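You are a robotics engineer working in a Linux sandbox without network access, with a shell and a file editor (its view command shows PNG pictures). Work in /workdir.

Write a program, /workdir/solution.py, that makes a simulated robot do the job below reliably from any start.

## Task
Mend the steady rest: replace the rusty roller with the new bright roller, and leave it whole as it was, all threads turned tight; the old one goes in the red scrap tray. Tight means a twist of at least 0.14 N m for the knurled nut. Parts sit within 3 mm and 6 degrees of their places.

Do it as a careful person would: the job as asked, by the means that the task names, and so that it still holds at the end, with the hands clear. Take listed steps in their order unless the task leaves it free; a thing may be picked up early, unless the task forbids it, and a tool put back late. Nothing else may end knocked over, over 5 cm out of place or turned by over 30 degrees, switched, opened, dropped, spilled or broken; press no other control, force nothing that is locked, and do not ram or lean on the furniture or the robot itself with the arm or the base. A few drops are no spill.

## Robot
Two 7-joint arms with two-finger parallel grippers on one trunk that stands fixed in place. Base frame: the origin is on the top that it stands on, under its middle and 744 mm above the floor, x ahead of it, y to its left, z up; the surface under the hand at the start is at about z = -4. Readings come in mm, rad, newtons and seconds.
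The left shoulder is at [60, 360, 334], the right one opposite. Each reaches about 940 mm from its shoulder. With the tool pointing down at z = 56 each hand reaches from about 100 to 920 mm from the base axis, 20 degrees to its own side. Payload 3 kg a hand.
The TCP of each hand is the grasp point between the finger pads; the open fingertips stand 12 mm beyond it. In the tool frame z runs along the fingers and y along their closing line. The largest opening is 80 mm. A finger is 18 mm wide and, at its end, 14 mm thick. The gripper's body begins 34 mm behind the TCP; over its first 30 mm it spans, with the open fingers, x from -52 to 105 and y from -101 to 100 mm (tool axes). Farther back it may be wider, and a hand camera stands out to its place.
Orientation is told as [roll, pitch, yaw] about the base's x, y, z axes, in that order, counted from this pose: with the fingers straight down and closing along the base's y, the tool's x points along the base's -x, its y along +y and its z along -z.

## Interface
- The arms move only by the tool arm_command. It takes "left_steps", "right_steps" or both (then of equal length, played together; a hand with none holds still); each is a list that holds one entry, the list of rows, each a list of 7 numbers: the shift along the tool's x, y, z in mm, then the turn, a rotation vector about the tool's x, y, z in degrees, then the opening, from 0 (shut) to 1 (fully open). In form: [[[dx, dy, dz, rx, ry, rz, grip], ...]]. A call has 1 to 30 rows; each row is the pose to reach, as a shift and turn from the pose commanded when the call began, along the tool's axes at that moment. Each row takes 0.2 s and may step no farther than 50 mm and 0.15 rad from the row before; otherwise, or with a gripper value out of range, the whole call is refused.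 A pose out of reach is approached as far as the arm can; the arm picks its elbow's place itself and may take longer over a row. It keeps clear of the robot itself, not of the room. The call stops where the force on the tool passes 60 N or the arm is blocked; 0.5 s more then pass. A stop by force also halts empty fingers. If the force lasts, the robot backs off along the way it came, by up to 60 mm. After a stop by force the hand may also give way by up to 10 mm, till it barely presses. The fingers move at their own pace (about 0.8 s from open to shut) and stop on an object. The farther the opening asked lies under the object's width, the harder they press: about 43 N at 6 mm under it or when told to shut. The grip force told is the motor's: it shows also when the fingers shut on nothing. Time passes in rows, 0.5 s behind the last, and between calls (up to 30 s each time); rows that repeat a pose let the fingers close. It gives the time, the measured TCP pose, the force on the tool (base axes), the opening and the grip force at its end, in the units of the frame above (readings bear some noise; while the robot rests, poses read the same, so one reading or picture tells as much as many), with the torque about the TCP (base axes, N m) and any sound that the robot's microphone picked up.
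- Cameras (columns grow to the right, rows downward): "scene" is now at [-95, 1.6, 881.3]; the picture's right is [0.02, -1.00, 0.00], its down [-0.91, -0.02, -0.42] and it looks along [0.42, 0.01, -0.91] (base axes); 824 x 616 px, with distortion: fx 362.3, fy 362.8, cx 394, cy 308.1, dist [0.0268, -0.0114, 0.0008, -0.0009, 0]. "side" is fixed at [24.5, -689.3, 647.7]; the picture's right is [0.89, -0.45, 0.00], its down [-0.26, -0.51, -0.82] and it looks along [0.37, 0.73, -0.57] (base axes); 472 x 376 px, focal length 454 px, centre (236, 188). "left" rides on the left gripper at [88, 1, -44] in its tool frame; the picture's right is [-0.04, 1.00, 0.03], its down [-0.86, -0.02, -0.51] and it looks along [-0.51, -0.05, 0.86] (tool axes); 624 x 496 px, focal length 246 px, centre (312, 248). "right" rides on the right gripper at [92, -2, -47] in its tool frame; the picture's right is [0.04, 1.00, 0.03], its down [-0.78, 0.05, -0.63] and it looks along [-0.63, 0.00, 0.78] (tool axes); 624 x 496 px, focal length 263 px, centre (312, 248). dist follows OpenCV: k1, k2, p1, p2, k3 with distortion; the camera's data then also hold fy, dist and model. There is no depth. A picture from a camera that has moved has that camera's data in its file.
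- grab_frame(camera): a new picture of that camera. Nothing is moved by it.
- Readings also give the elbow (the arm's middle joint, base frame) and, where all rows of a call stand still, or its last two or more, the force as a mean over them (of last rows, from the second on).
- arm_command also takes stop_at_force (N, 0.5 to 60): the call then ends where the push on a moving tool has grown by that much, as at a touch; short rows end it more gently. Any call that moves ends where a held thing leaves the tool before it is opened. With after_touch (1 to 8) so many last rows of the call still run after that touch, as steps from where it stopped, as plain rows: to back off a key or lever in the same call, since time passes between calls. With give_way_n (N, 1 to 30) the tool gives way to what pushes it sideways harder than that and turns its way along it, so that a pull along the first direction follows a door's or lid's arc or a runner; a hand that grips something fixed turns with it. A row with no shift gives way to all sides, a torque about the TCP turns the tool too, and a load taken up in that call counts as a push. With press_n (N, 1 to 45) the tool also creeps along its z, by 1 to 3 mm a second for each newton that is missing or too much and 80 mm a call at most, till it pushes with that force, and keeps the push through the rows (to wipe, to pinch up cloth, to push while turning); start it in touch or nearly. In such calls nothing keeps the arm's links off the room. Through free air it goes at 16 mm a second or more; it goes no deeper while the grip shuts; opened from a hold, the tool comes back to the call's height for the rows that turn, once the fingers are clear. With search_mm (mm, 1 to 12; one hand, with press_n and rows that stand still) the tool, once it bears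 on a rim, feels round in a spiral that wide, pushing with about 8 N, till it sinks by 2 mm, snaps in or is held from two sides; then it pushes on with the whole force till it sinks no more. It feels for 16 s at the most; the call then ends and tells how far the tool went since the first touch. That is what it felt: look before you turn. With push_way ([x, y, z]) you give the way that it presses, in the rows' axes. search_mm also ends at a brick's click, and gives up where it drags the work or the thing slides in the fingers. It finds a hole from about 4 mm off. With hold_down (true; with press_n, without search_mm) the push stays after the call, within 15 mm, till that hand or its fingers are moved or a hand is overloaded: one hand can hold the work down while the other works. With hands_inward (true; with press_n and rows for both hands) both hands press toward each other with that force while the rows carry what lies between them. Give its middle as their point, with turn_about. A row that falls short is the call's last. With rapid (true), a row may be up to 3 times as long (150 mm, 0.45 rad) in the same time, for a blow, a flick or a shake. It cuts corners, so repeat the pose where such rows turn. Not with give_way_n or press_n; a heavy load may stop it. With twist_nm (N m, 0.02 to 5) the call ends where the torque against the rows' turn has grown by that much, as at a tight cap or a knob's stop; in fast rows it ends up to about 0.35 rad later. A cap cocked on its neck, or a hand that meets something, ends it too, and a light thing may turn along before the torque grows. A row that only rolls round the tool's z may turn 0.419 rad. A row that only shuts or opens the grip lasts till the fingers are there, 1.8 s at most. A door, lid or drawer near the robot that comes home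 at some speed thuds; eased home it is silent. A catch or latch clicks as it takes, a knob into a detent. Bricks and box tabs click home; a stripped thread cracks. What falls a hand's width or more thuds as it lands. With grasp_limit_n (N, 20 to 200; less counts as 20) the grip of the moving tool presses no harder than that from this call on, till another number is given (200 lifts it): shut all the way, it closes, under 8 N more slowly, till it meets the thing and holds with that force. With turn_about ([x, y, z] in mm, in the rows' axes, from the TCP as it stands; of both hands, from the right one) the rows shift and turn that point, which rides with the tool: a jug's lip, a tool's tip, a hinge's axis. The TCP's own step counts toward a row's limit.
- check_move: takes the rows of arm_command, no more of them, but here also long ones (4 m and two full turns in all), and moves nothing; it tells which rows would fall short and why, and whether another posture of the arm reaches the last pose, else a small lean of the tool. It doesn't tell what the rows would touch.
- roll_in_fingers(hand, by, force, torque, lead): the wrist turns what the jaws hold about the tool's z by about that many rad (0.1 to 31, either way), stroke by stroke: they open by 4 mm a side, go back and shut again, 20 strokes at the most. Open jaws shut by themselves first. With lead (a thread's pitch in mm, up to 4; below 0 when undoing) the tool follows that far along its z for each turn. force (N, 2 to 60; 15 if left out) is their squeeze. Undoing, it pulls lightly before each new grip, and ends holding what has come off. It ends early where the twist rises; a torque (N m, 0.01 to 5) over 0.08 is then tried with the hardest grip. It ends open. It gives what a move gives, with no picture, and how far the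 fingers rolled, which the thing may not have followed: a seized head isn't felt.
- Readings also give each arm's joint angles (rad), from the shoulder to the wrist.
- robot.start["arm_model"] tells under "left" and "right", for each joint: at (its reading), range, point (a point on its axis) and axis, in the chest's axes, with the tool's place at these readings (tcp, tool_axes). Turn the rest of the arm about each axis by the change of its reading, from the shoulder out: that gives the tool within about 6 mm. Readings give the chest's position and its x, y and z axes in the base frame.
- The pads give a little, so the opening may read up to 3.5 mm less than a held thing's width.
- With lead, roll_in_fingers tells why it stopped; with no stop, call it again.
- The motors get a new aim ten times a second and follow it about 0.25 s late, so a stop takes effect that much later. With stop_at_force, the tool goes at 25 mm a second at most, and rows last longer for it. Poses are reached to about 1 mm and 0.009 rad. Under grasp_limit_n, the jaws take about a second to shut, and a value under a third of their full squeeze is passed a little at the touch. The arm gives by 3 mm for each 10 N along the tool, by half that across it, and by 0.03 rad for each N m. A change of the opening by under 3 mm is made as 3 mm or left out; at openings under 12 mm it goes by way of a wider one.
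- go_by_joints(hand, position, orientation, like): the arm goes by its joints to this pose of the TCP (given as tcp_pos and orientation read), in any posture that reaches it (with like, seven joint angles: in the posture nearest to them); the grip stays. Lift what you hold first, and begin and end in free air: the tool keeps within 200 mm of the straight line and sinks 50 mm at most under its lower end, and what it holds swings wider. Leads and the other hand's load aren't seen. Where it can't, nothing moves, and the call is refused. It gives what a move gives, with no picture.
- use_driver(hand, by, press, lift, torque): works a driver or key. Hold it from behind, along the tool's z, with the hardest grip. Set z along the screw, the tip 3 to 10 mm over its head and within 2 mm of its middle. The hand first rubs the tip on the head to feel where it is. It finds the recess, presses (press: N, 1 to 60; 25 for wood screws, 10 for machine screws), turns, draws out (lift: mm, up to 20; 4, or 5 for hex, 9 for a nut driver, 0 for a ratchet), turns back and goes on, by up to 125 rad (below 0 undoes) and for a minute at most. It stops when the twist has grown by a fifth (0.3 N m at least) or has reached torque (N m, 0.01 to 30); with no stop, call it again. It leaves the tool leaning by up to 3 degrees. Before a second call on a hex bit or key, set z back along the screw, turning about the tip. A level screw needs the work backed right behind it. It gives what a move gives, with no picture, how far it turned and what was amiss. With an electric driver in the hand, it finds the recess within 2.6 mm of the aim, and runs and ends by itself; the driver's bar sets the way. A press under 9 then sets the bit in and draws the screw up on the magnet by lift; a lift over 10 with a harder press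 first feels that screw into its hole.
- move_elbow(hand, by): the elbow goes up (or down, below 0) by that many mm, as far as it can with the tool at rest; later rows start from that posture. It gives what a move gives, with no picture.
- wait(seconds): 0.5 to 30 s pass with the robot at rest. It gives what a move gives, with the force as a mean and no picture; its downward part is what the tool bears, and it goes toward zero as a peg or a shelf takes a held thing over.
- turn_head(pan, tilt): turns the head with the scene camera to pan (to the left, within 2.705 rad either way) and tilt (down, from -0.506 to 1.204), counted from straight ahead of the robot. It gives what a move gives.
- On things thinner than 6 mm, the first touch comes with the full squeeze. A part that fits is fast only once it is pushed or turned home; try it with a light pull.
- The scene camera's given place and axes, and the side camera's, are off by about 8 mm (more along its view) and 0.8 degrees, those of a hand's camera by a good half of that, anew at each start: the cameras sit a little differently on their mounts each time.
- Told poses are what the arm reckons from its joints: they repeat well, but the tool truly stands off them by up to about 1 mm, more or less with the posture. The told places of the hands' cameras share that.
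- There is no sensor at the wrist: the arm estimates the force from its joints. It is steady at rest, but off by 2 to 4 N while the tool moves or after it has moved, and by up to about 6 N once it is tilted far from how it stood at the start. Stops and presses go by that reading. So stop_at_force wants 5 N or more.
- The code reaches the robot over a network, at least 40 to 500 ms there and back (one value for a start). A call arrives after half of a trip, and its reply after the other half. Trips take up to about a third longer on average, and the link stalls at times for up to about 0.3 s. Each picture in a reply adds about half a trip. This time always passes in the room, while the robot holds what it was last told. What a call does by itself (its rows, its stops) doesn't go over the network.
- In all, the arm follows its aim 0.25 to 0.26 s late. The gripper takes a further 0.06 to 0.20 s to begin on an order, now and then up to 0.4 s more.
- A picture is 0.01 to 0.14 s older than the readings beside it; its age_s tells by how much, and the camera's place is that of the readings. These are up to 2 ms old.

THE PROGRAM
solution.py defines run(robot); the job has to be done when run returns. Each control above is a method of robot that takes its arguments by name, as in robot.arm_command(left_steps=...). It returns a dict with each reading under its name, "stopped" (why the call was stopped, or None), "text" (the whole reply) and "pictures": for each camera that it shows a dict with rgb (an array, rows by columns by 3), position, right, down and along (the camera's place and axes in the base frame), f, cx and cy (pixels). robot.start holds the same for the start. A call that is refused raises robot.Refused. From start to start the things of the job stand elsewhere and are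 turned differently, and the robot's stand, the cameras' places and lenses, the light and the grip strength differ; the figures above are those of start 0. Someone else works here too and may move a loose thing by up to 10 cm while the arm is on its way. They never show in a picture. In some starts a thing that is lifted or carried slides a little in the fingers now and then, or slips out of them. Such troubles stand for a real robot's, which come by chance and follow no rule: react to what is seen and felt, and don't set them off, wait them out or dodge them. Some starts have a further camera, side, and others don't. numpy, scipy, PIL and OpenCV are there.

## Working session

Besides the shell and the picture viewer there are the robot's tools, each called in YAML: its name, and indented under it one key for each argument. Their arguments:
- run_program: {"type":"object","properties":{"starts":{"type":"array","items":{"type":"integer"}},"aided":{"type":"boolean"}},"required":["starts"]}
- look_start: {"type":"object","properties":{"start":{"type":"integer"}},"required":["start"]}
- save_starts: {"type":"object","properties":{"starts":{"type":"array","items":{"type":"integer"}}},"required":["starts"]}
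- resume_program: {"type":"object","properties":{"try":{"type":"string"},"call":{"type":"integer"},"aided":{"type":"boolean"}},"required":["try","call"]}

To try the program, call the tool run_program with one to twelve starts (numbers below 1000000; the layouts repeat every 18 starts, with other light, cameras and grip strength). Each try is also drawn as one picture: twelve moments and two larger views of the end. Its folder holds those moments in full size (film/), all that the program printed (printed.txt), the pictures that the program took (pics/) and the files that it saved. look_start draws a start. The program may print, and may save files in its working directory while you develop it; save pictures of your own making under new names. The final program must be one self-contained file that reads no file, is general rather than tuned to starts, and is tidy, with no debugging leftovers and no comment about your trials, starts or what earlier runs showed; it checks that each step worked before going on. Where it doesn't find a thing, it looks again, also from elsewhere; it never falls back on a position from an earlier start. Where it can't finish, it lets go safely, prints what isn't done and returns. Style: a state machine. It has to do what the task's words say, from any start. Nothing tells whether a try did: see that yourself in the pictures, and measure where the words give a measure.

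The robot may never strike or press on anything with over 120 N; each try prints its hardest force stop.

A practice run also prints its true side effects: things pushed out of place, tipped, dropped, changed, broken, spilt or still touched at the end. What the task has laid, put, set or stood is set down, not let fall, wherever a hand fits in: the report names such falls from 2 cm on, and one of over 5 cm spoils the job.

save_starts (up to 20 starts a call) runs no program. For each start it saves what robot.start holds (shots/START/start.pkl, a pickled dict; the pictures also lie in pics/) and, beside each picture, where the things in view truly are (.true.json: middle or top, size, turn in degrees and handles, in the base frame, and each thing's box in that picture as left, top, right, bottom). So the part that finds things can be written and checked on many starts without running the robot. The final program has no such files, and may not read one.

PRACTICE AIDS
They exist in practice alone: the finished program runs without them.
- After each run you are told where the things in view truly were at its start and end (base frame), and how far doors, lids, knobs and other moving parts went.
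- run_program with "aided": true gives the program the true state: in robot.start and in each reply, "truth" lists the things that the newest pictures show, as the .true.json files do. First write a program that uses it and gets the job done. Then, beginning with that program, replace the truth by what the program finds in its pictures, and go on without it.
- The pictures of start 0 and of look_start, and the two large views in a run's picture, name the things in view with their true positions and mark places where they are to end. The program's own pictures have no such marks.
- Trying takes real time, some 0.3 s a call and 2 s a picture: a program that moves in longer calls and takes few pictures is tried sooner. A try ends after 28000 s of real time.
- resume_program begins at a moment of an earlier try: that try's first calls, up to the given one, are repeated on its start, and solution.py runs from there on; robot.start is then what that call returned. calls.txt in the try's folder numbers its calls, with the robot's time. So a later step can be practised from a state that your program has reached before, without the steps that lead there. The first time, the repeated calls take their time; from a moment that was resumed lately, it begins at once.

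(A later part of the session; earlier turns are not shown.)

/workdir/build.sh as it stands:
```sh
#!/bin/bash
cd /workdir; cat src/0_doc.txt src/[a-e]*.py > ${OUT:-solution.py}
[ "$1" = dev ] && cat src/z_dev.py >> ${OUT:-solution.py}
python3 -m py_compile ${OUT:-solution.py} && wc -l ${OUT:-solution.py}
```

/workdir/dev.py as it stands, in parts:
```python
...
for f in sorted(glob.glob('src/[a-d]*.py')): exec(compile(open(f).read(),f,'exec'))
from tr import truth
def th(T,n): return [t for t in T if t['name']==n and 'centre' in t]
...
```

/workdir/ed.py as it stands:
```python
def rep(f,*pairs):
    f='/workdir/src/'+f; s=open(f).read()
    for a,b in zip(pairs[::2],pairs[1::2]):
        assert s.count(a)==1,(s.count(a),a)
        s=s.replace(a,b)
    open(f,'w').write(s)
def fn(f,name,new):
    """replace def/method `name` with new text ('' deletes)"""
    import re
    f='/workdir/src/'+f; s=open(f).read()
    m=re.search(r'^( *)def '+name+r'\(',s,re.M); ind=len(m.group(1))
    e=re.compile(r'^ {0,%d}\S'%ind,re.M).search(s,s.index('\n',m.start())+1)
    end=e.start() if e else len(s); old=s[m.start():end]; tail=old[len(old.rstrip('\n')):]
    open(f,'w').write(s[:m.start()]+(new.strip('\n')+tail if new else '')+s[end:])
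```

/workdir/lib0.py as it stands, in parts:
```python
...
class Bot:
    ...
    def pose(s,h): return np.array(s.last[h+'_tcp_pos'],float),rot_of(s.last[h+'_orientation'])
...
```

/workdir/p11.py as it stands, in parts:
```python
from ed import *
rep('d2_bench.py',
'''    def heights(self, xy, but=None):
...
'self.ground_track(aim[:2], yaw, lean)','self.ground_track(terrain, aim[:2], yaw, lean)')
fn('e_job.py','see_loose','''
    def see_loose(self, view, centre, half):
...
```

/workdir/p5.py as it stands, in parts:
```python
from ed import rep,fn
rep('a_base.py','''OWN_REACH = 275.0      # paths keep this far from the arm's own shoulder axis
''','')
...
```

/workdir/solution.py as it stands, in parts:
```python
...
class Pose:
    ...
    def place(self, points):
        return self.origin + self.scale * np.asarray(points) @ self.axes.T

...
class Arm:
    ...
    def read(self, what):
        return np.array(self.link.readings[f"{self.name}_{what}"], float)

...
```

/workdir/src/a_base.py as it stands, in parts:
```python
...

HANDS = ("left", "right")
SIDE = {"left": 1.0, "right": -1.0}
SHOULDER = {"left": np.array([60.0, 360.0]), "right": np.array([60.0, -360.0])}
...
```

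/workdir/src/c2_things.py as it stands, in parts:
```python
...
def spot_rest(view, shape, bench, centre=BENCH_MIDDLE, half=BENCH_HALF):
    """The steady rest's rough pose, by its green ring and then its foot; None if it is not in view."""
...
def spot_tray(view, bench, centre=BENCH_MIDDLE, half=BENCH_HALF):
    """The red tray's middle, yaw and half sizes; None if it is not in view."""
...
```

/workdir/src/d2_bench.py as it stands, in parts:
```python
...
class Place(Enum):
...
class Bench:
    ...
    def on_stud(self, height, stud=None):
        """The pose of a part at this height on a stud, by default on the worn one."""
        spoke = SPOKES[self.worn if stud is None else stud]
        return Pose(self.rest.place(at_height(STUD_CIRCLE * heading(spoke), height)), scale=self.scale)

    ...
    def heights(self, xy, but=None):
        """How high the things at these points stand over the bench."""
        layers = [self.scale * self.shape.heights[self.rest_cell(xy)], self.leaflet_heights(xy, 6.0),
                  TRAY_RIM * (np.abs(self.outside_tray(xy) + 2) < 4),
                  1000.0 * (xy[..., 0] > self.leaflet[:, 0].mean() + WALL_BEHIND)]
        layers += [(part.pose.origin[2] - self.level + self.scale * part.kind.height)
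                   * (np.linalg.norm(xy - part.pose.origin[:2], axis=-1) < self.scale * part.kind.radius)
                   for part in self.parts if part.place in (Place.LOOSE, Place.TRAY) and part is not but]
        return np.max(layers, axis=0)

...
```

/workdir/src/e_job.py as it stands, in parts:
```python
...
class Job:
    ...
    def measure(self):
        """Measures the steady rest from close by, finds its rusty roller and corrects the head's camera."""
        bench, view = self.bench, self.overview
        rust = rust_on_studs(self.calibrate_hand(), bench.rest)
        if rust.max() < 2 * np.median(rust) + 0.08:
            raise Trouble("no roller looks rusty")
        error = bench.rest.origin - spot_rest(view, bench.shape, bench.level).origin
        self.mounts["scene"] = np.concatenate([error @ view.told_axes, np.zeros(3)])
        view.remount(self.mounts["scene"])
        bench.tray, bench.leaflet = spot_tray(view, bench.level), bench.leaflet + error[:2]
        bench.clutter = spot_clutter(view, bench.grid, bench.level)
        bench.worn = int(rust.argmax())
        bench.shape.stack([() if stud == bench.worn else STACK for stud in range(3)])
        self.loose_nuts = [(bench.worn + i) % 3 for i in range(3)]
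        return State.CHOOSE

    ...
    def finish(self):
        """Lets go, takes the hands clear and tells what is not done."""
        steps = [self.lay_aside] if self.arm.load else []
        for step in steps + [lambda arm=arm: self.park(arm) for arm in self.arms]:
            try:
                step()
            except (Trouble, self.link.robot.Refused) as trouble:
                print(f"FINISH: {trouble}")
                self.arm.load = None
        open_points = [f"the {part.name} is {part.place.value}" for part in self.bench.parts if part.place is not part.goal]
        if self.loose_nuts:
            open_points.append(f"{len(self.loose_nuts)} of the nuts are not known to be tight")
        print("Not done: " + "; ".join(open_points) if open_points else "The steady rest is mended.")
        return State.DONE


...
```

run_program:
  starts: [1,4,10,12,14]
  aided: true

```text
start 1: the program ran to its end; ended at 678 s after 404 calls; force stops 0; side effects: none; picture: runs/028_start1/film.png
truly, at the start (base frame, mm): bright roller middle [311.0, 64.0, 38.0], turned -101.0 degrees; thrust collar middle [311.0, 64.0, 51.0], turned -101.0 degrees; bright roller middle [323.0, 262.0, 6.0], turned 26.0 degrees; thrust collar middle [369.0, 13.0, 51.0], turned -101.0 degrees; bright roller middle [385.0, 89.0, 38.0], turned -101.0 degrees; thrust collar middle [385.0, 89.0, 51.0], turned -101.0 degrees; knurled nut middle [311.0, 64.0, 63.0], turned -101.0 degrees; knurled nut middle [369.0, 13.0, 63.0], turned 71.0 degrees; knurled nut middle [385.0, 89.0, 63.0], turned -101.0 degrees; rusty roller middle [369.0, 13.0, 38.0], turned -101.0 degrees; red scrap tray top [315.0, -237.0, 1.0], turned -101.0 degrees; leaflet middle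 [648.0, 104.0, 141.0], turned -95.0 degrees; steady rest middle [352.0, 56.0, 32.0], turned -101.0 degrees; red scrap tray middle [315.0, -237.0, 11.0], turned -101.0 degrees; marker pen middle [719.0, 531.0, 6.0], turned -78.0 degrees; oilstone middle [678.0, -497.0, 9.0], turned -50.0 degrees
truly, at the end (base frame, mm): bright roller middle [311.0, 64.0, 38.0], turned -102.0 degrees; thrust collar middle [311.0, 64.0, 51.0], turned -102.0 degrees; bright roller middle [402.0, -92.0, 6.0], turned 50.0 degrees; thrust collar middle [389.0, -142.0, 2.0], turned 36.0 degrees; bright roller middle [385.0, 89.0, 38.0], turned -102.0 degrees; thrust collar middle [385.0, 89.0, 51.0], turned -102.0 degrees; knurled nut middle [311.0, 64.0, 63.0], turned -102.0 degrees; knurled nut middle [328.0, -81.0, 3.0], turned -95.0 degrees; knurled nut middle [385.0, 89.0, 63.0], turned -102.0 degrees; rusty roller middle [369.0, 13.0, 38.0], turned -156.0 degrees; red scrap tray top [315.0, -237.0, 1.0], turned -101.0 degrees; red scrap tray middle [315.0, -237.0, 11.0], turned -101.0 degrees; steady rest middle [352.0, 56.0, 32.0], turned -102.0 degrees; leaflet middle [648.0, 104.0, 141.0], turned -95.0 degrees
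nut d 90 r0 142 -> r 228 a -64 z -0 pic 11
nut d 55 r0 105 -> r 93 a -61 z 36 pic 17
nut d 46 r0 96 -> r 88 a -60 z 36 pic 23
trouble the nut could not be taken
col d 19 r0 67 -> r 48 a -61 z 51 pic 32
col d 47 r0 97 -> r 89 a -60 z 50 pic 38
rus d 86 r0 137 -> r 168 a -58 z 0 pic 43
trouble the rusty roller has moved
rus d 35 r0 84 -> r 86 a -55 z 37 pic 50
rus d 11 r0 59 -> r 48 a -60 z 34 pic 56
new d 54 r0 104 -> r 95 a -61 z 37 pic 62
new d 43 r0 92 -> r 95 a -58 z 37 pic 68
new d 17 r0 65 -> r 102 a -61 z 37 pic 74
new d 95 r0 147 -> r 163 a -61 z 0 pic 80

start 4: the program ran to its end; ended at 591 s after 241 calls; force stops 0; side effects: none; picture: runs/028_start4/film.png
truly, at the start (base frame, mm): bright roller middle [249.0, 33.0, 37.0], turned -90.0 degrees; thrust collar middle [249.0, 33.0, 52.0], turned -90.0 degrees; bright roller middle [246.0, 221.0, 3.0], turned -173.0 degrees; thrust collar middle [322.0, -9.0, 52.0], turned -90.0 degrees; bright roller middle [321.0, 75.0, 37.0], turned -90.0 degrees; thrust collar middle [321.0, 75.0, 52.0], turned -90.0 degrees; knurled nut middle [249.0, 33.0, 64.0], turned -90.0 degrees; knurled nut middle [322.0, -9.0, 64.0], turned 87.0 degrees; knurled nut middle [321.0, 75.0, 64.0], turned -90.0 degrees; rusty roller middle [322.0, -9.0, 37.0], turned -90.0 degrees; red scrap tray top [269.0, -287.0, -2.0], turned -90.0 degrees; leaflet middle [555.0, 47.0, 130.0], turned -89.0 degrees; steady rest middle [294.0, 33.0, 31.0], turned -90.0 degrees; marker pen middle [507.0, 450.0, 3.0], turned -82.0 degrees; oilstone middle [653.0, -505.0, 5.0], turned -129.0 degrees
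truly, at the end (base frame, mm): bright roller middle [249.0, 33.0, 37.0], turned -90.0 degrees; thrust collar middle [249.0, 33.0, 52.0], turned -90.0 degrees; bright roller middle [339.0, -44.0, 69.0], turned -151.0 degrees; thrust collar middle [345.0, -52.0, 36.0], turned -100.0 degrees; bright roller middle [321.0, 75.0, 37.0], turned -90.0 degrees; thrust collar middle [321.0, 75.0, 52.0], turned -90.0 degrees; knurled nut middle [249.0, 33.0, 64.0], turned -90.0 degrees; knurled nut middle [554.0, -307.0, 6.0], turned -13.0 degrees; knurled nut middle [321.0, 75.0, 64.0], turned -90.0 degrees; rusty roller middle [346.0, -51.0, 51.0], turned -92.0 degrees; red scrap tray top [269.0, -287.0, -2.0], turned -90.0 degrees; steady rest middle [294.0, 33.0, 31.0], turned -90.0 degrees; leaflet middle [555.0, 47.0, 130.0], turned -89.0 degrees; red scrap tray middle [269.0, -287.0, 9.0], turned -90.0 degrees; marker pen middle [507.0, 450.0, 3.0], turned -82.0 degrees
nut d 27 r0 74 -> r 420 a -53 z 6 pic 12
col d 36 r0 82 -> r 88 a -61 z 37 pic 17
col d 67 r0 113 -> r 168 a -53 z 1 pic 23
col d 47 r0 93 -> r 89 a -59 z 37 pic 29
col d 39 r0 85 -> r 88 a -60 z 37 pic 35
rus d 46 r0 92 -> r 86 a -59 z 48 pic 41
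new d 31 r0 78 -> r 87 a -61 z 65 pic 46

start 10: the program ran to its end; ended at 645 s after 334 calls; force stops 0; side effects: none; picture: runs/028_start10/film.png
truly, at the start (base frame, mm): bright roller middle [312.0, 14.0, 43.0], turned -83.0 degrees; thrust collar middle [312.0, 14.0, 57.0], turned -83.0 degrees; bright roller middle [316.0, 185.0, 8.0], turned -31.0 degrees; thrust collar middle [388.0, -17.0, 57.0], turned -83.0 degrees; bright roller middle [377.0, 65.0, 43.0], turned -83.0 degrees; thrust collar middle [377.0, 65.0, 57.0], turned -83.0 degrees; knurled nut middle [312.0, 14.0, 69.0], turned -83.0 degrees; knurled nut middle [388.0, -17.0, 69.0], turned -83.0 degrees; knurled nut middle [377.0, 65.0, 69.0], turned -83.0 degrees; rusty roller middle [388.0, -17.0, 43.0], turned -83.0 degrees; red scrap tray top [336.0, -257.0, 3.0], turned -81.0 degrees; leaflet middle [656.0, 116.0, 139.0], turned -92.0 degrees; red scrap tray middle [336.0, -257.0, 15.0], turned -81.0 degrees; oilstone middle [643.0, -454.0, 10.0], turned -89.0 degrees; steady rest middle [356.0, 20.0, 36.0], turned -83.0 degrees
truly, at the end (base frame, mm): bright roller middle [311.0, 14.0, 43.0], turned -83.0 degrees; thrust collar middle [311.0, 14.0, 57.0], turned -83.0 degrees; bright roller middle [459.0, -170.0, 19.0], turned -93.0 degrees; thrust collar middle [387.0, -18.0, 57.0], turned -83.0 degrees; bright roller middle [377.0, 64.0, 43.0], turned -83.0 degrees; thrust collar middle [377.0, 64.0, 57.0], turned -83.0 degrees; knurled nut middle [311.0, 14.0, 69.0], turned -83.0 degrees; knurled nut middle [386.0, -18.0, 75.0], turned 36.0 degrees; knurled nut middle [377.0, 64.0, 69.0], turned -83.0 degrees; rusty roller middle [387.0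, -18.0, 43.0], turned -82.0 degrees; red scrap tray top [336.0, -257.0, 3.0], turned -81.0 degrees; steady rest middle [355.0, 20.0, 36.0], turned -83.0 degrees; red scrap tray middle [336.0, -257.0, 15.0], turned -81.0 degrees; leaflet middle [656.0, 117.0, 139.0], turned -91.0 degrees; oilstone middle [643.0, -454.0, 10.0], turned -89.0 degrees
nut d 84 r0 130 -> r 140 a -94 z 1 pic 15
nut d 97 r0 143 -> r 169 a -56 z 1 pic 21
trouble the nut could not be taken
nut d 13 r0 60 -> r 46 a -60 z 69 pic 30
trouble the collar could not be taken
trouble the rusty roller could not be taken
new d 39 r0 85 -> r 90 a -58 z 38 pic 69
new d 38 r0 85 -> r 214 a -69 z 11 pic 75

start 12: the program ran to its end; ended at 900 s after 439 calls; force stops 0; side effects: none; picture: runs/028_start12/film.png
truly, at the start (base frame, mm): bright roller middle [296.0, 108.0, 34.0], turned -99.0 degrees; thrust collar middle [296.0, 108.0, 48.0], turned -99.0 degrees; bright roller middle [225.0, 316.0, 0.0], turned -162.0 degrees; thrust collar middle [359.0, 57.0, 48.0], turned -99.0 degrees; bright roller middle [372.0, 137.0, 34.0], turned -99.0 degrees; thrust collar middle [372.0, 137.0, 48.0], turned -99.0 degrees; knurled nut middle [296.0, 108.0, 60.0], turned -99.0 degrees; knurled nut middle [359.0, 57.0, 60.0], turned 115.0 degrees; knurled nut middle [372.0, 137.0, 60.0], turned -99.0 degrees; rusty roller middle [359.0, 57.0, 34.0], turned -99.0 degrees; red scrap tray top [309.0, -194.0, -5.0], turned -94.0 degrees; leaflet middle [602.0, 8.0, 133.0], turned -91.0 degrees; marker pen middle [615.0, 519.0, 0.0], turned -13.0 degrees; oilstone middle [654.0, -360.0, 2.0], turned -102.0 degrees
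truly, at the end (base frame, mm): 
nut d 89 r0 137 -> r 152 a -59 z 0 pic 12
nut d 76 r0 123 -> r 217 a -54 z 0 pic 18
nut d 37 r0 84 -> r 95 a -59 z 37 pic 24
nut d 8 r0 55 -> r 48 a -59 z 70 pic 30
trouble the collar could not be taken
trouble the collar could not be taken
trouble the collar could not be taken
trouble the rusty roller could not be taken
new d 84 r0 132 -> r 194 a -62 z -0 pic 69
new d 93 r0 141 -> r 247 a -58 z -0 pic 75
new d 23 r0 70 -> r 211 a -63 z -0 pic 81
new d 70 r0 118 -> r 211 a -63 z -0 pic 87

start 14: the program ran to its end; ended at 418 s after 187 calls; force stops 0; side effects: none; picture: runs/028_start14/film.png
truly, at the start (base frame, mm): bright roller middle [319.0, 49.0, 36.0], turned -88.0 degrees; thrust collar middle [319.0, 49.0, 50.0], turned -88.0 degrees; bright roller middle [203.0, 221.0, 0.0], turned -148.0 degrees; thrust collar middle [394.0, 9.0, 50.0], turned -88.0 degrees; bright roller middle [391.0, 94.0, 36.0], turned -88.0 degrees; thrust collar middle [391.0, 94.0, 50.0], turned -88.0 degrees; knurled nut middle [319.0, 49.0, 63.0], turned -88.0 degrees; knurled nut middle [394.0, 9.0, 63.0], turned 52.0 degrees; knurled nut middle [391.0, 94.0, 63.0], turned -88.0 degrees; rusty roller middle [394.0, 9.0, 36.0], turned -88.0 degrees; red scrap tray top [340.0, -264.0, -5.0], turned -86.0 degrees; leaflet middle [651.0, -32.0, 114.0], turned -76.0 degrees; steady rest middle [365.0, 50.0, 29.0], turned -88.0 degrees; marker pen middle [647.0, 472.0, -1.0], turned -3.0 degrees; oilstone middle [731.0, -443.0, 1.0], turned -67.0 degrees; red scrap tray middle [340.0, -264.0, 7.0], turned -86.0 degrees
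truly, at the end (base frame, mm): bright roller middle [319.0, 49.0, 36.0], turned -88.0 degrees; thrust collar middle [319.0, 49.0, 50.0], turned -88.0 degrees; bright roller middle [778.0, -403.0, 12.0], turned -37.0 degrees; thrust collar middle [394.0, 9.0, 50.0], turned -87.0 degrees; bright roller middle [391.0, 94.0, 36.0], turned -88.0 degrees; thrust collar middle [391.0, 94.0, 50.0], turned -88.0 degrees; knurled nut middle [319.0, 49.0, 63.0], turned -88.0 degrees; knurled nut middle [412.0, -18.0, 42.0], turned -89.0 degrees; knurled nut middle [391.0, 94.0, 63.0], turned -88.0 degrees; rusty roller middle [394.0, 9.0, 36.0], turned -87.0 degrees; red scrap tray top [340.0, -264.0, -5.0], turned -86.0 degrees; steady rest middle [365.0, 50.0, 29.0], turned -88.0 degrees; leaflet middle [652.0, -32.0, 114.0], turned -76.0 degrees; red scrap tray middle [340.0, -264.0, 7.0], turned -86.0 degrees
nut d 45 r0 90 -> r 78 a -59 z 43 pic 12
trouble the collar could not be taken
trouble the collar could not be taken
trouble the collar could not be taken
trouble the collar could not be taken
trouble the rusty roller could not be taken
new d 33 r0 79 -> r 586 a -50 z 12 pic 40
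```

```bash
cd /workdir && ./build.sh dev; for r in 1 10; do grep -B12 -A14 -m1 "nut could not be taken" runs/028_start$r/trace.txt | sed -E 's/ Tz [-0-9.]+//' | cut -c1-175; echo; done
```

```text
1583 solution.py
== SEARCH nut real 400
  #120 jaws r t315 [397.1, -71.9, 137.6] [-0.002, 0.3, 0.71] F [-2.9, -0.5, 0.2] op 79.5 {'grasp_limit_n': 200} 
  #122 travel r t316 [386.2, -44.2, 136.9] [-0.002, 0.3, 0.766] F [-0.6, -0.9, 0.0] op 79.5 {} 
  #123 pic 24 right
   > see_loose [381.7, -23.4, 32.7] sup0.92 tilt0.0
== PICK_UP nut real 403
  #125 travel r t319 [380.9, -23.3, 108.7] [0.005, 0.0, 1.072] F [-0.4, -1.1, -1.3] op 79.5 {} 
  #126 jaws r t320 [380.8, -23.3, 108.7] [0.005, 0.002, 1.072] F [-0.4, -1.1, -1.4] op 37.1 {'grasp_limit_n': 200} 
  #127 pic 25 right
   > see_loose [381.1, -23.6, 32.7] sup0.93 tilt0.0
  #128 line r t324 [381.7, -23.6, 58.6] [0.005, 0.002, 1.072] F [-2.7, -0.7, 0.8] op 37.1 {'stop_at_force': 8.0} ["stopped in row 14 (right hand): the force on the tool change
   > lower 12.1
!!  Trouble the nut could not be taken
== SEARCH nut real 410
  #129 jaws r t326 [381.7, -23.6, 58.6] [0.005, 0.002, 1.072] F [-2.9, -0.6, 0.4] op 37.2 {'grasp_limit_n': 200} 
  #131 travel r t328 [368.1, 13.4, 105.0] [0.004, -0.002, 0.879] F [-0.2, 0.3, 0.3] op 37.1 {} 
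  #132 pic 26 right
   > track_rest [355.4, 56.1, -2.7] sup0.94 tilt0.0 yaw-12.0 stud[369.1, 13.6, -2.7]
   > see_on_stud None
  #134 travel r t330 [381.9, -23.6, 136.9] [-0.004, 0.3, 0.808] F [-1.4, -0.6, -1.1] op 37.1 {} 
  #135 pic 27 right
   > see_loose [381.2, -23.3, 32.7] sup0.92 tilt0.0
== PICK_UP collar real 418
  #137 travel r t332 [369.5, 13.4, 104.2] [-0.002, 0.005, 0.878] F [-0.9, -1.6, -0.6] op 37.1 {} 
  #138 jaws r t333 [369.5, 13.3, 104.2] [0.003, -0.002, 0.878] F [-0.5, -1.5, -0.2] op 41.2 {'grasp_limit_n': 200} 
  #139 pic 28 right
   > track_rest [355.4, 56.0, -2.7] sup0.94 tilt0.0 yaw-12.1 stud[369.2, 13.5, -2.7]

== PICK_UP nut real 511
  #124 travel r t350 [472.0, -107.0, 74.2] [-0.002, -0.004, 0.027] F [1.6, -0.4, 0.1] op 79.5 {} 
  #125 jaws r t352 [472.0, -107.0, 74.2] [-0.002, -0.004, 0.027] F [1.3, -0.5, 0.1] op 38.6 {'grasp_limit_n': 200} 
  #126 pic 23 right
   > see_loose [471.9, -106.7, -1.3] sup0.91 tilt0.0
  #127 line r t355 [471.5, -106.6, 22.8] [-0.002, -0.004, 0.027] F [0.4, -1.9, 1.2] op 38.6 {'stop_at_force': 8.0} 
  #128 line r t356 [471.4, -106.8, 22.5] [-0.002, -0.004, 0.027] F [0.6, -1.9, 1.2] op 38.6 {} 
  #129 line r t357 [472.7, -106.9, 22.6] [-0.002, -0.004, 0.027] F [0.1, -1.5, 0.4] op 38.6 {} 
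  #130 line r t357 [471.4, -106.8, 23.2] [-0.002, -0.004, 0.027] F [1.3, -2.0, -0.6] op 38.6 {} 
  #131 line r t360 [471.9, -105.8, 12.5] [-0.002, -0.004, 0.027] F [-0.3, -1.1, 0.3] op 38.6 {'stop_at_force': 8.0} 
   > lower 0.0
  #132 pic 24 right
!!  Trouble the nut could not be taken
== SEARCH nut real 518
  #133 jaws r t361 [471.9, -106.0, 12.6] [-0.002, -0.004, 0.027] F [-0.3, -1.1, 0.4] op 38.6 {'grasp_limit_n': 200} 
  #135 travel r t364 [472.3, -107.1, 138.7] [0.004, 0.3, 0.552] F [0.3, -1.2, -2.2] op 38.6 {} 
  #136 pic 25 right
   > see_loose [398.0, -131.7, -1.3] sup0.96 tilt0.0
== PICK_UP nut real 522
  #138 travel r t367 [397.8, -131.8, 74.5] [0.0, 0.005, 0.862] F [0.8, -2.0, 0.6] op 38.6 {} 
  #139 jaws r t368 [397.9, -131.7, 74.5] [0.0, 0.007, 0.862] F [0.9, -2.1, 0.7] op 38.6 {'grasp_limit_n': 200} 
  #140 pic 26 right
   > see_loose [398.4, -132.1, -1.3] sup0.91 tilt0.0
  #141 line r t371 [399.1, -132.0, 22.2] [0.0, 0.007, 0.861] F [0.7, -0.2, 1.0] op 38.6 {'stop_at_force': 8.0} 
  #142 line r t372 [399.0, -132.0, 22.3] [0.0, 0.007, 0.862] F [0.5, -0.1, 0.8] op 38.6 {} 
  #143 line r t373 [397.6, -132.0, 21.8] [0.0, 0.007, 0.862] F [0.9, -0.5, -0.2] op 38.6 {} 
  #144 line r t374 [398.3, -132.5, 22.8] [0.0, 0.007, 0.862] F [-0.4, -0.4, -1.0] op 38.6 {} 
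```

```bash
cd /workdir && cat > p12.py <<'E'
from ed import *
rep('d2_bench.py',
'''        layers += [(part.pose.origin[2] - self.level + self.scale * part.kind.height)
                   * (np.linalg.norm(xy - part.pose.origin[:2], axis=-1) < self.scale * part.kind.radius)
                   for part in self.parts if part.place in (Place.LOOSE, Place.TRAY) and part is not but]
''','''        for part in self.parts:
            if part.place in (Place.STUD, Place.LOOSE, Place.TRAY) and part is not but:
                foot = (self.on_stud(part.kind.seat) if part.place is Place.STUD else part.pose).origin
                covered = np.linalg.norm(xy - foot[:2], axis=-1) < self.scale * part.kind.radius
                layers.append(covered * (foot[2] - self.level + self.scale * part.kind.height))
''')
rep('e_job.py','''        open_points = [f"the {part.name} is {part.place.value}" for part in self.bench.parts if part.place is not part.goal]
''','''        open_points = [f"the {part.name} is {part.place.value}" for part in self.bench.parts
                       if part.place is not part.goal]
''')
E
python3 p12.py; ./build.sh; awk 'length>120{print FILENAME": "FNR": "length}' src/[a-e]*.py; python3 -m pyflakes solution.py 2>&1 | head; python3 - <<'E'
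import re,ast
s=open('/workdir/solution.py').read(); t=ast.parse(s)
names=set()
for n in ast.walk(t):
    if isinstance(n,(ast.FunctionDef,ast.ClassDef)): names.add(n.name)
    if isinstance(n,ast.Name) and isinstance(n.ctx,ast.Store): names.add(n.id)
    if isinstance(n,ast.Attribute) and isinstance(n.ctx,ast.Store): names.add(n.attr)
print([n for n in names if len(re.findall(r'\b'+n+r'\b',s))<2])
E
grep -n "heights(\|has_room\|in_the_open" solution.py; ./build.sh dev
```

```text
1531 solution.py
python3.13: No module named pyflakes
['unscrew', 'tighten', 'finish', 'measure', 'choose', 'pick_up', 'HANDS', 'survey', 'search']
827:    def leaflet_heights(self, xy, pad):
852:    def heights(self, xy, but=None):
854:        layers = [self.scale * self.shape.heights[self.rest_cell(xy)], self.leaflet_heights(xy, 6.0),
864:    def has_room(self, points, pad, but=None):
866:        return np.all(points[:, 2:] > self.level + self.heights(points[:, None, :2] + pad * AROUND, but))
874:        return np.min(points[:, 2] - self.level - np.maximum(tops, self.leaflet_heights(points[:, :2], 12.0)))
876:    def in_the_open(self, view, part, pose):
880:        return self.has_room(ray, 0.0, part)
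885:        taken = (self.heights(xy) > 0) | (self.outside_tray(xy) < 0)
1041:                       if abs(guess.origin[2] - z) < 7 and bench.in_the_open(view, part, guess)]
1085:            if spare > 0 and self.bench.has_room(points, 2.0, self.part):
1086:                room = sum(self.bench.has_room(points, pad, self.part) for pad in (6.0, 10.0))
1345:            yield from [guess.origin for guess in guesses if bench.in_the_open(view, part, guess)][:3]
1586 solution.py
```

```bash
cd /workdir && cat > p13.py <<'E'
from ed import *
rep('a_base.py','HANDS = ("left", "right")\n','')
rep('e_job.py','''        error = bench.rest.origin - spot_rest(view, bench.shape, bench.level).origin
''','''        error = bench.rest.origin - (spot_rest(view, bench.shape, bench.level) or bench.rest).origin
''','''        bench.tray, bench.leaflet = spot_tray(view, bench.level), bench.leaflet + error[:2]
''','''        bench.tray, bench.leaflet = spot_tray(view, bench.level) or bench.tray, bench.leaflet + error[:2]
''')
E
python3 p13.py; sed -i 's/^from tr import truth/from tr import truth\nHANDS=("left","right")/' dev.py; ./build.sh dev
```

```text
1585 solution.py
```

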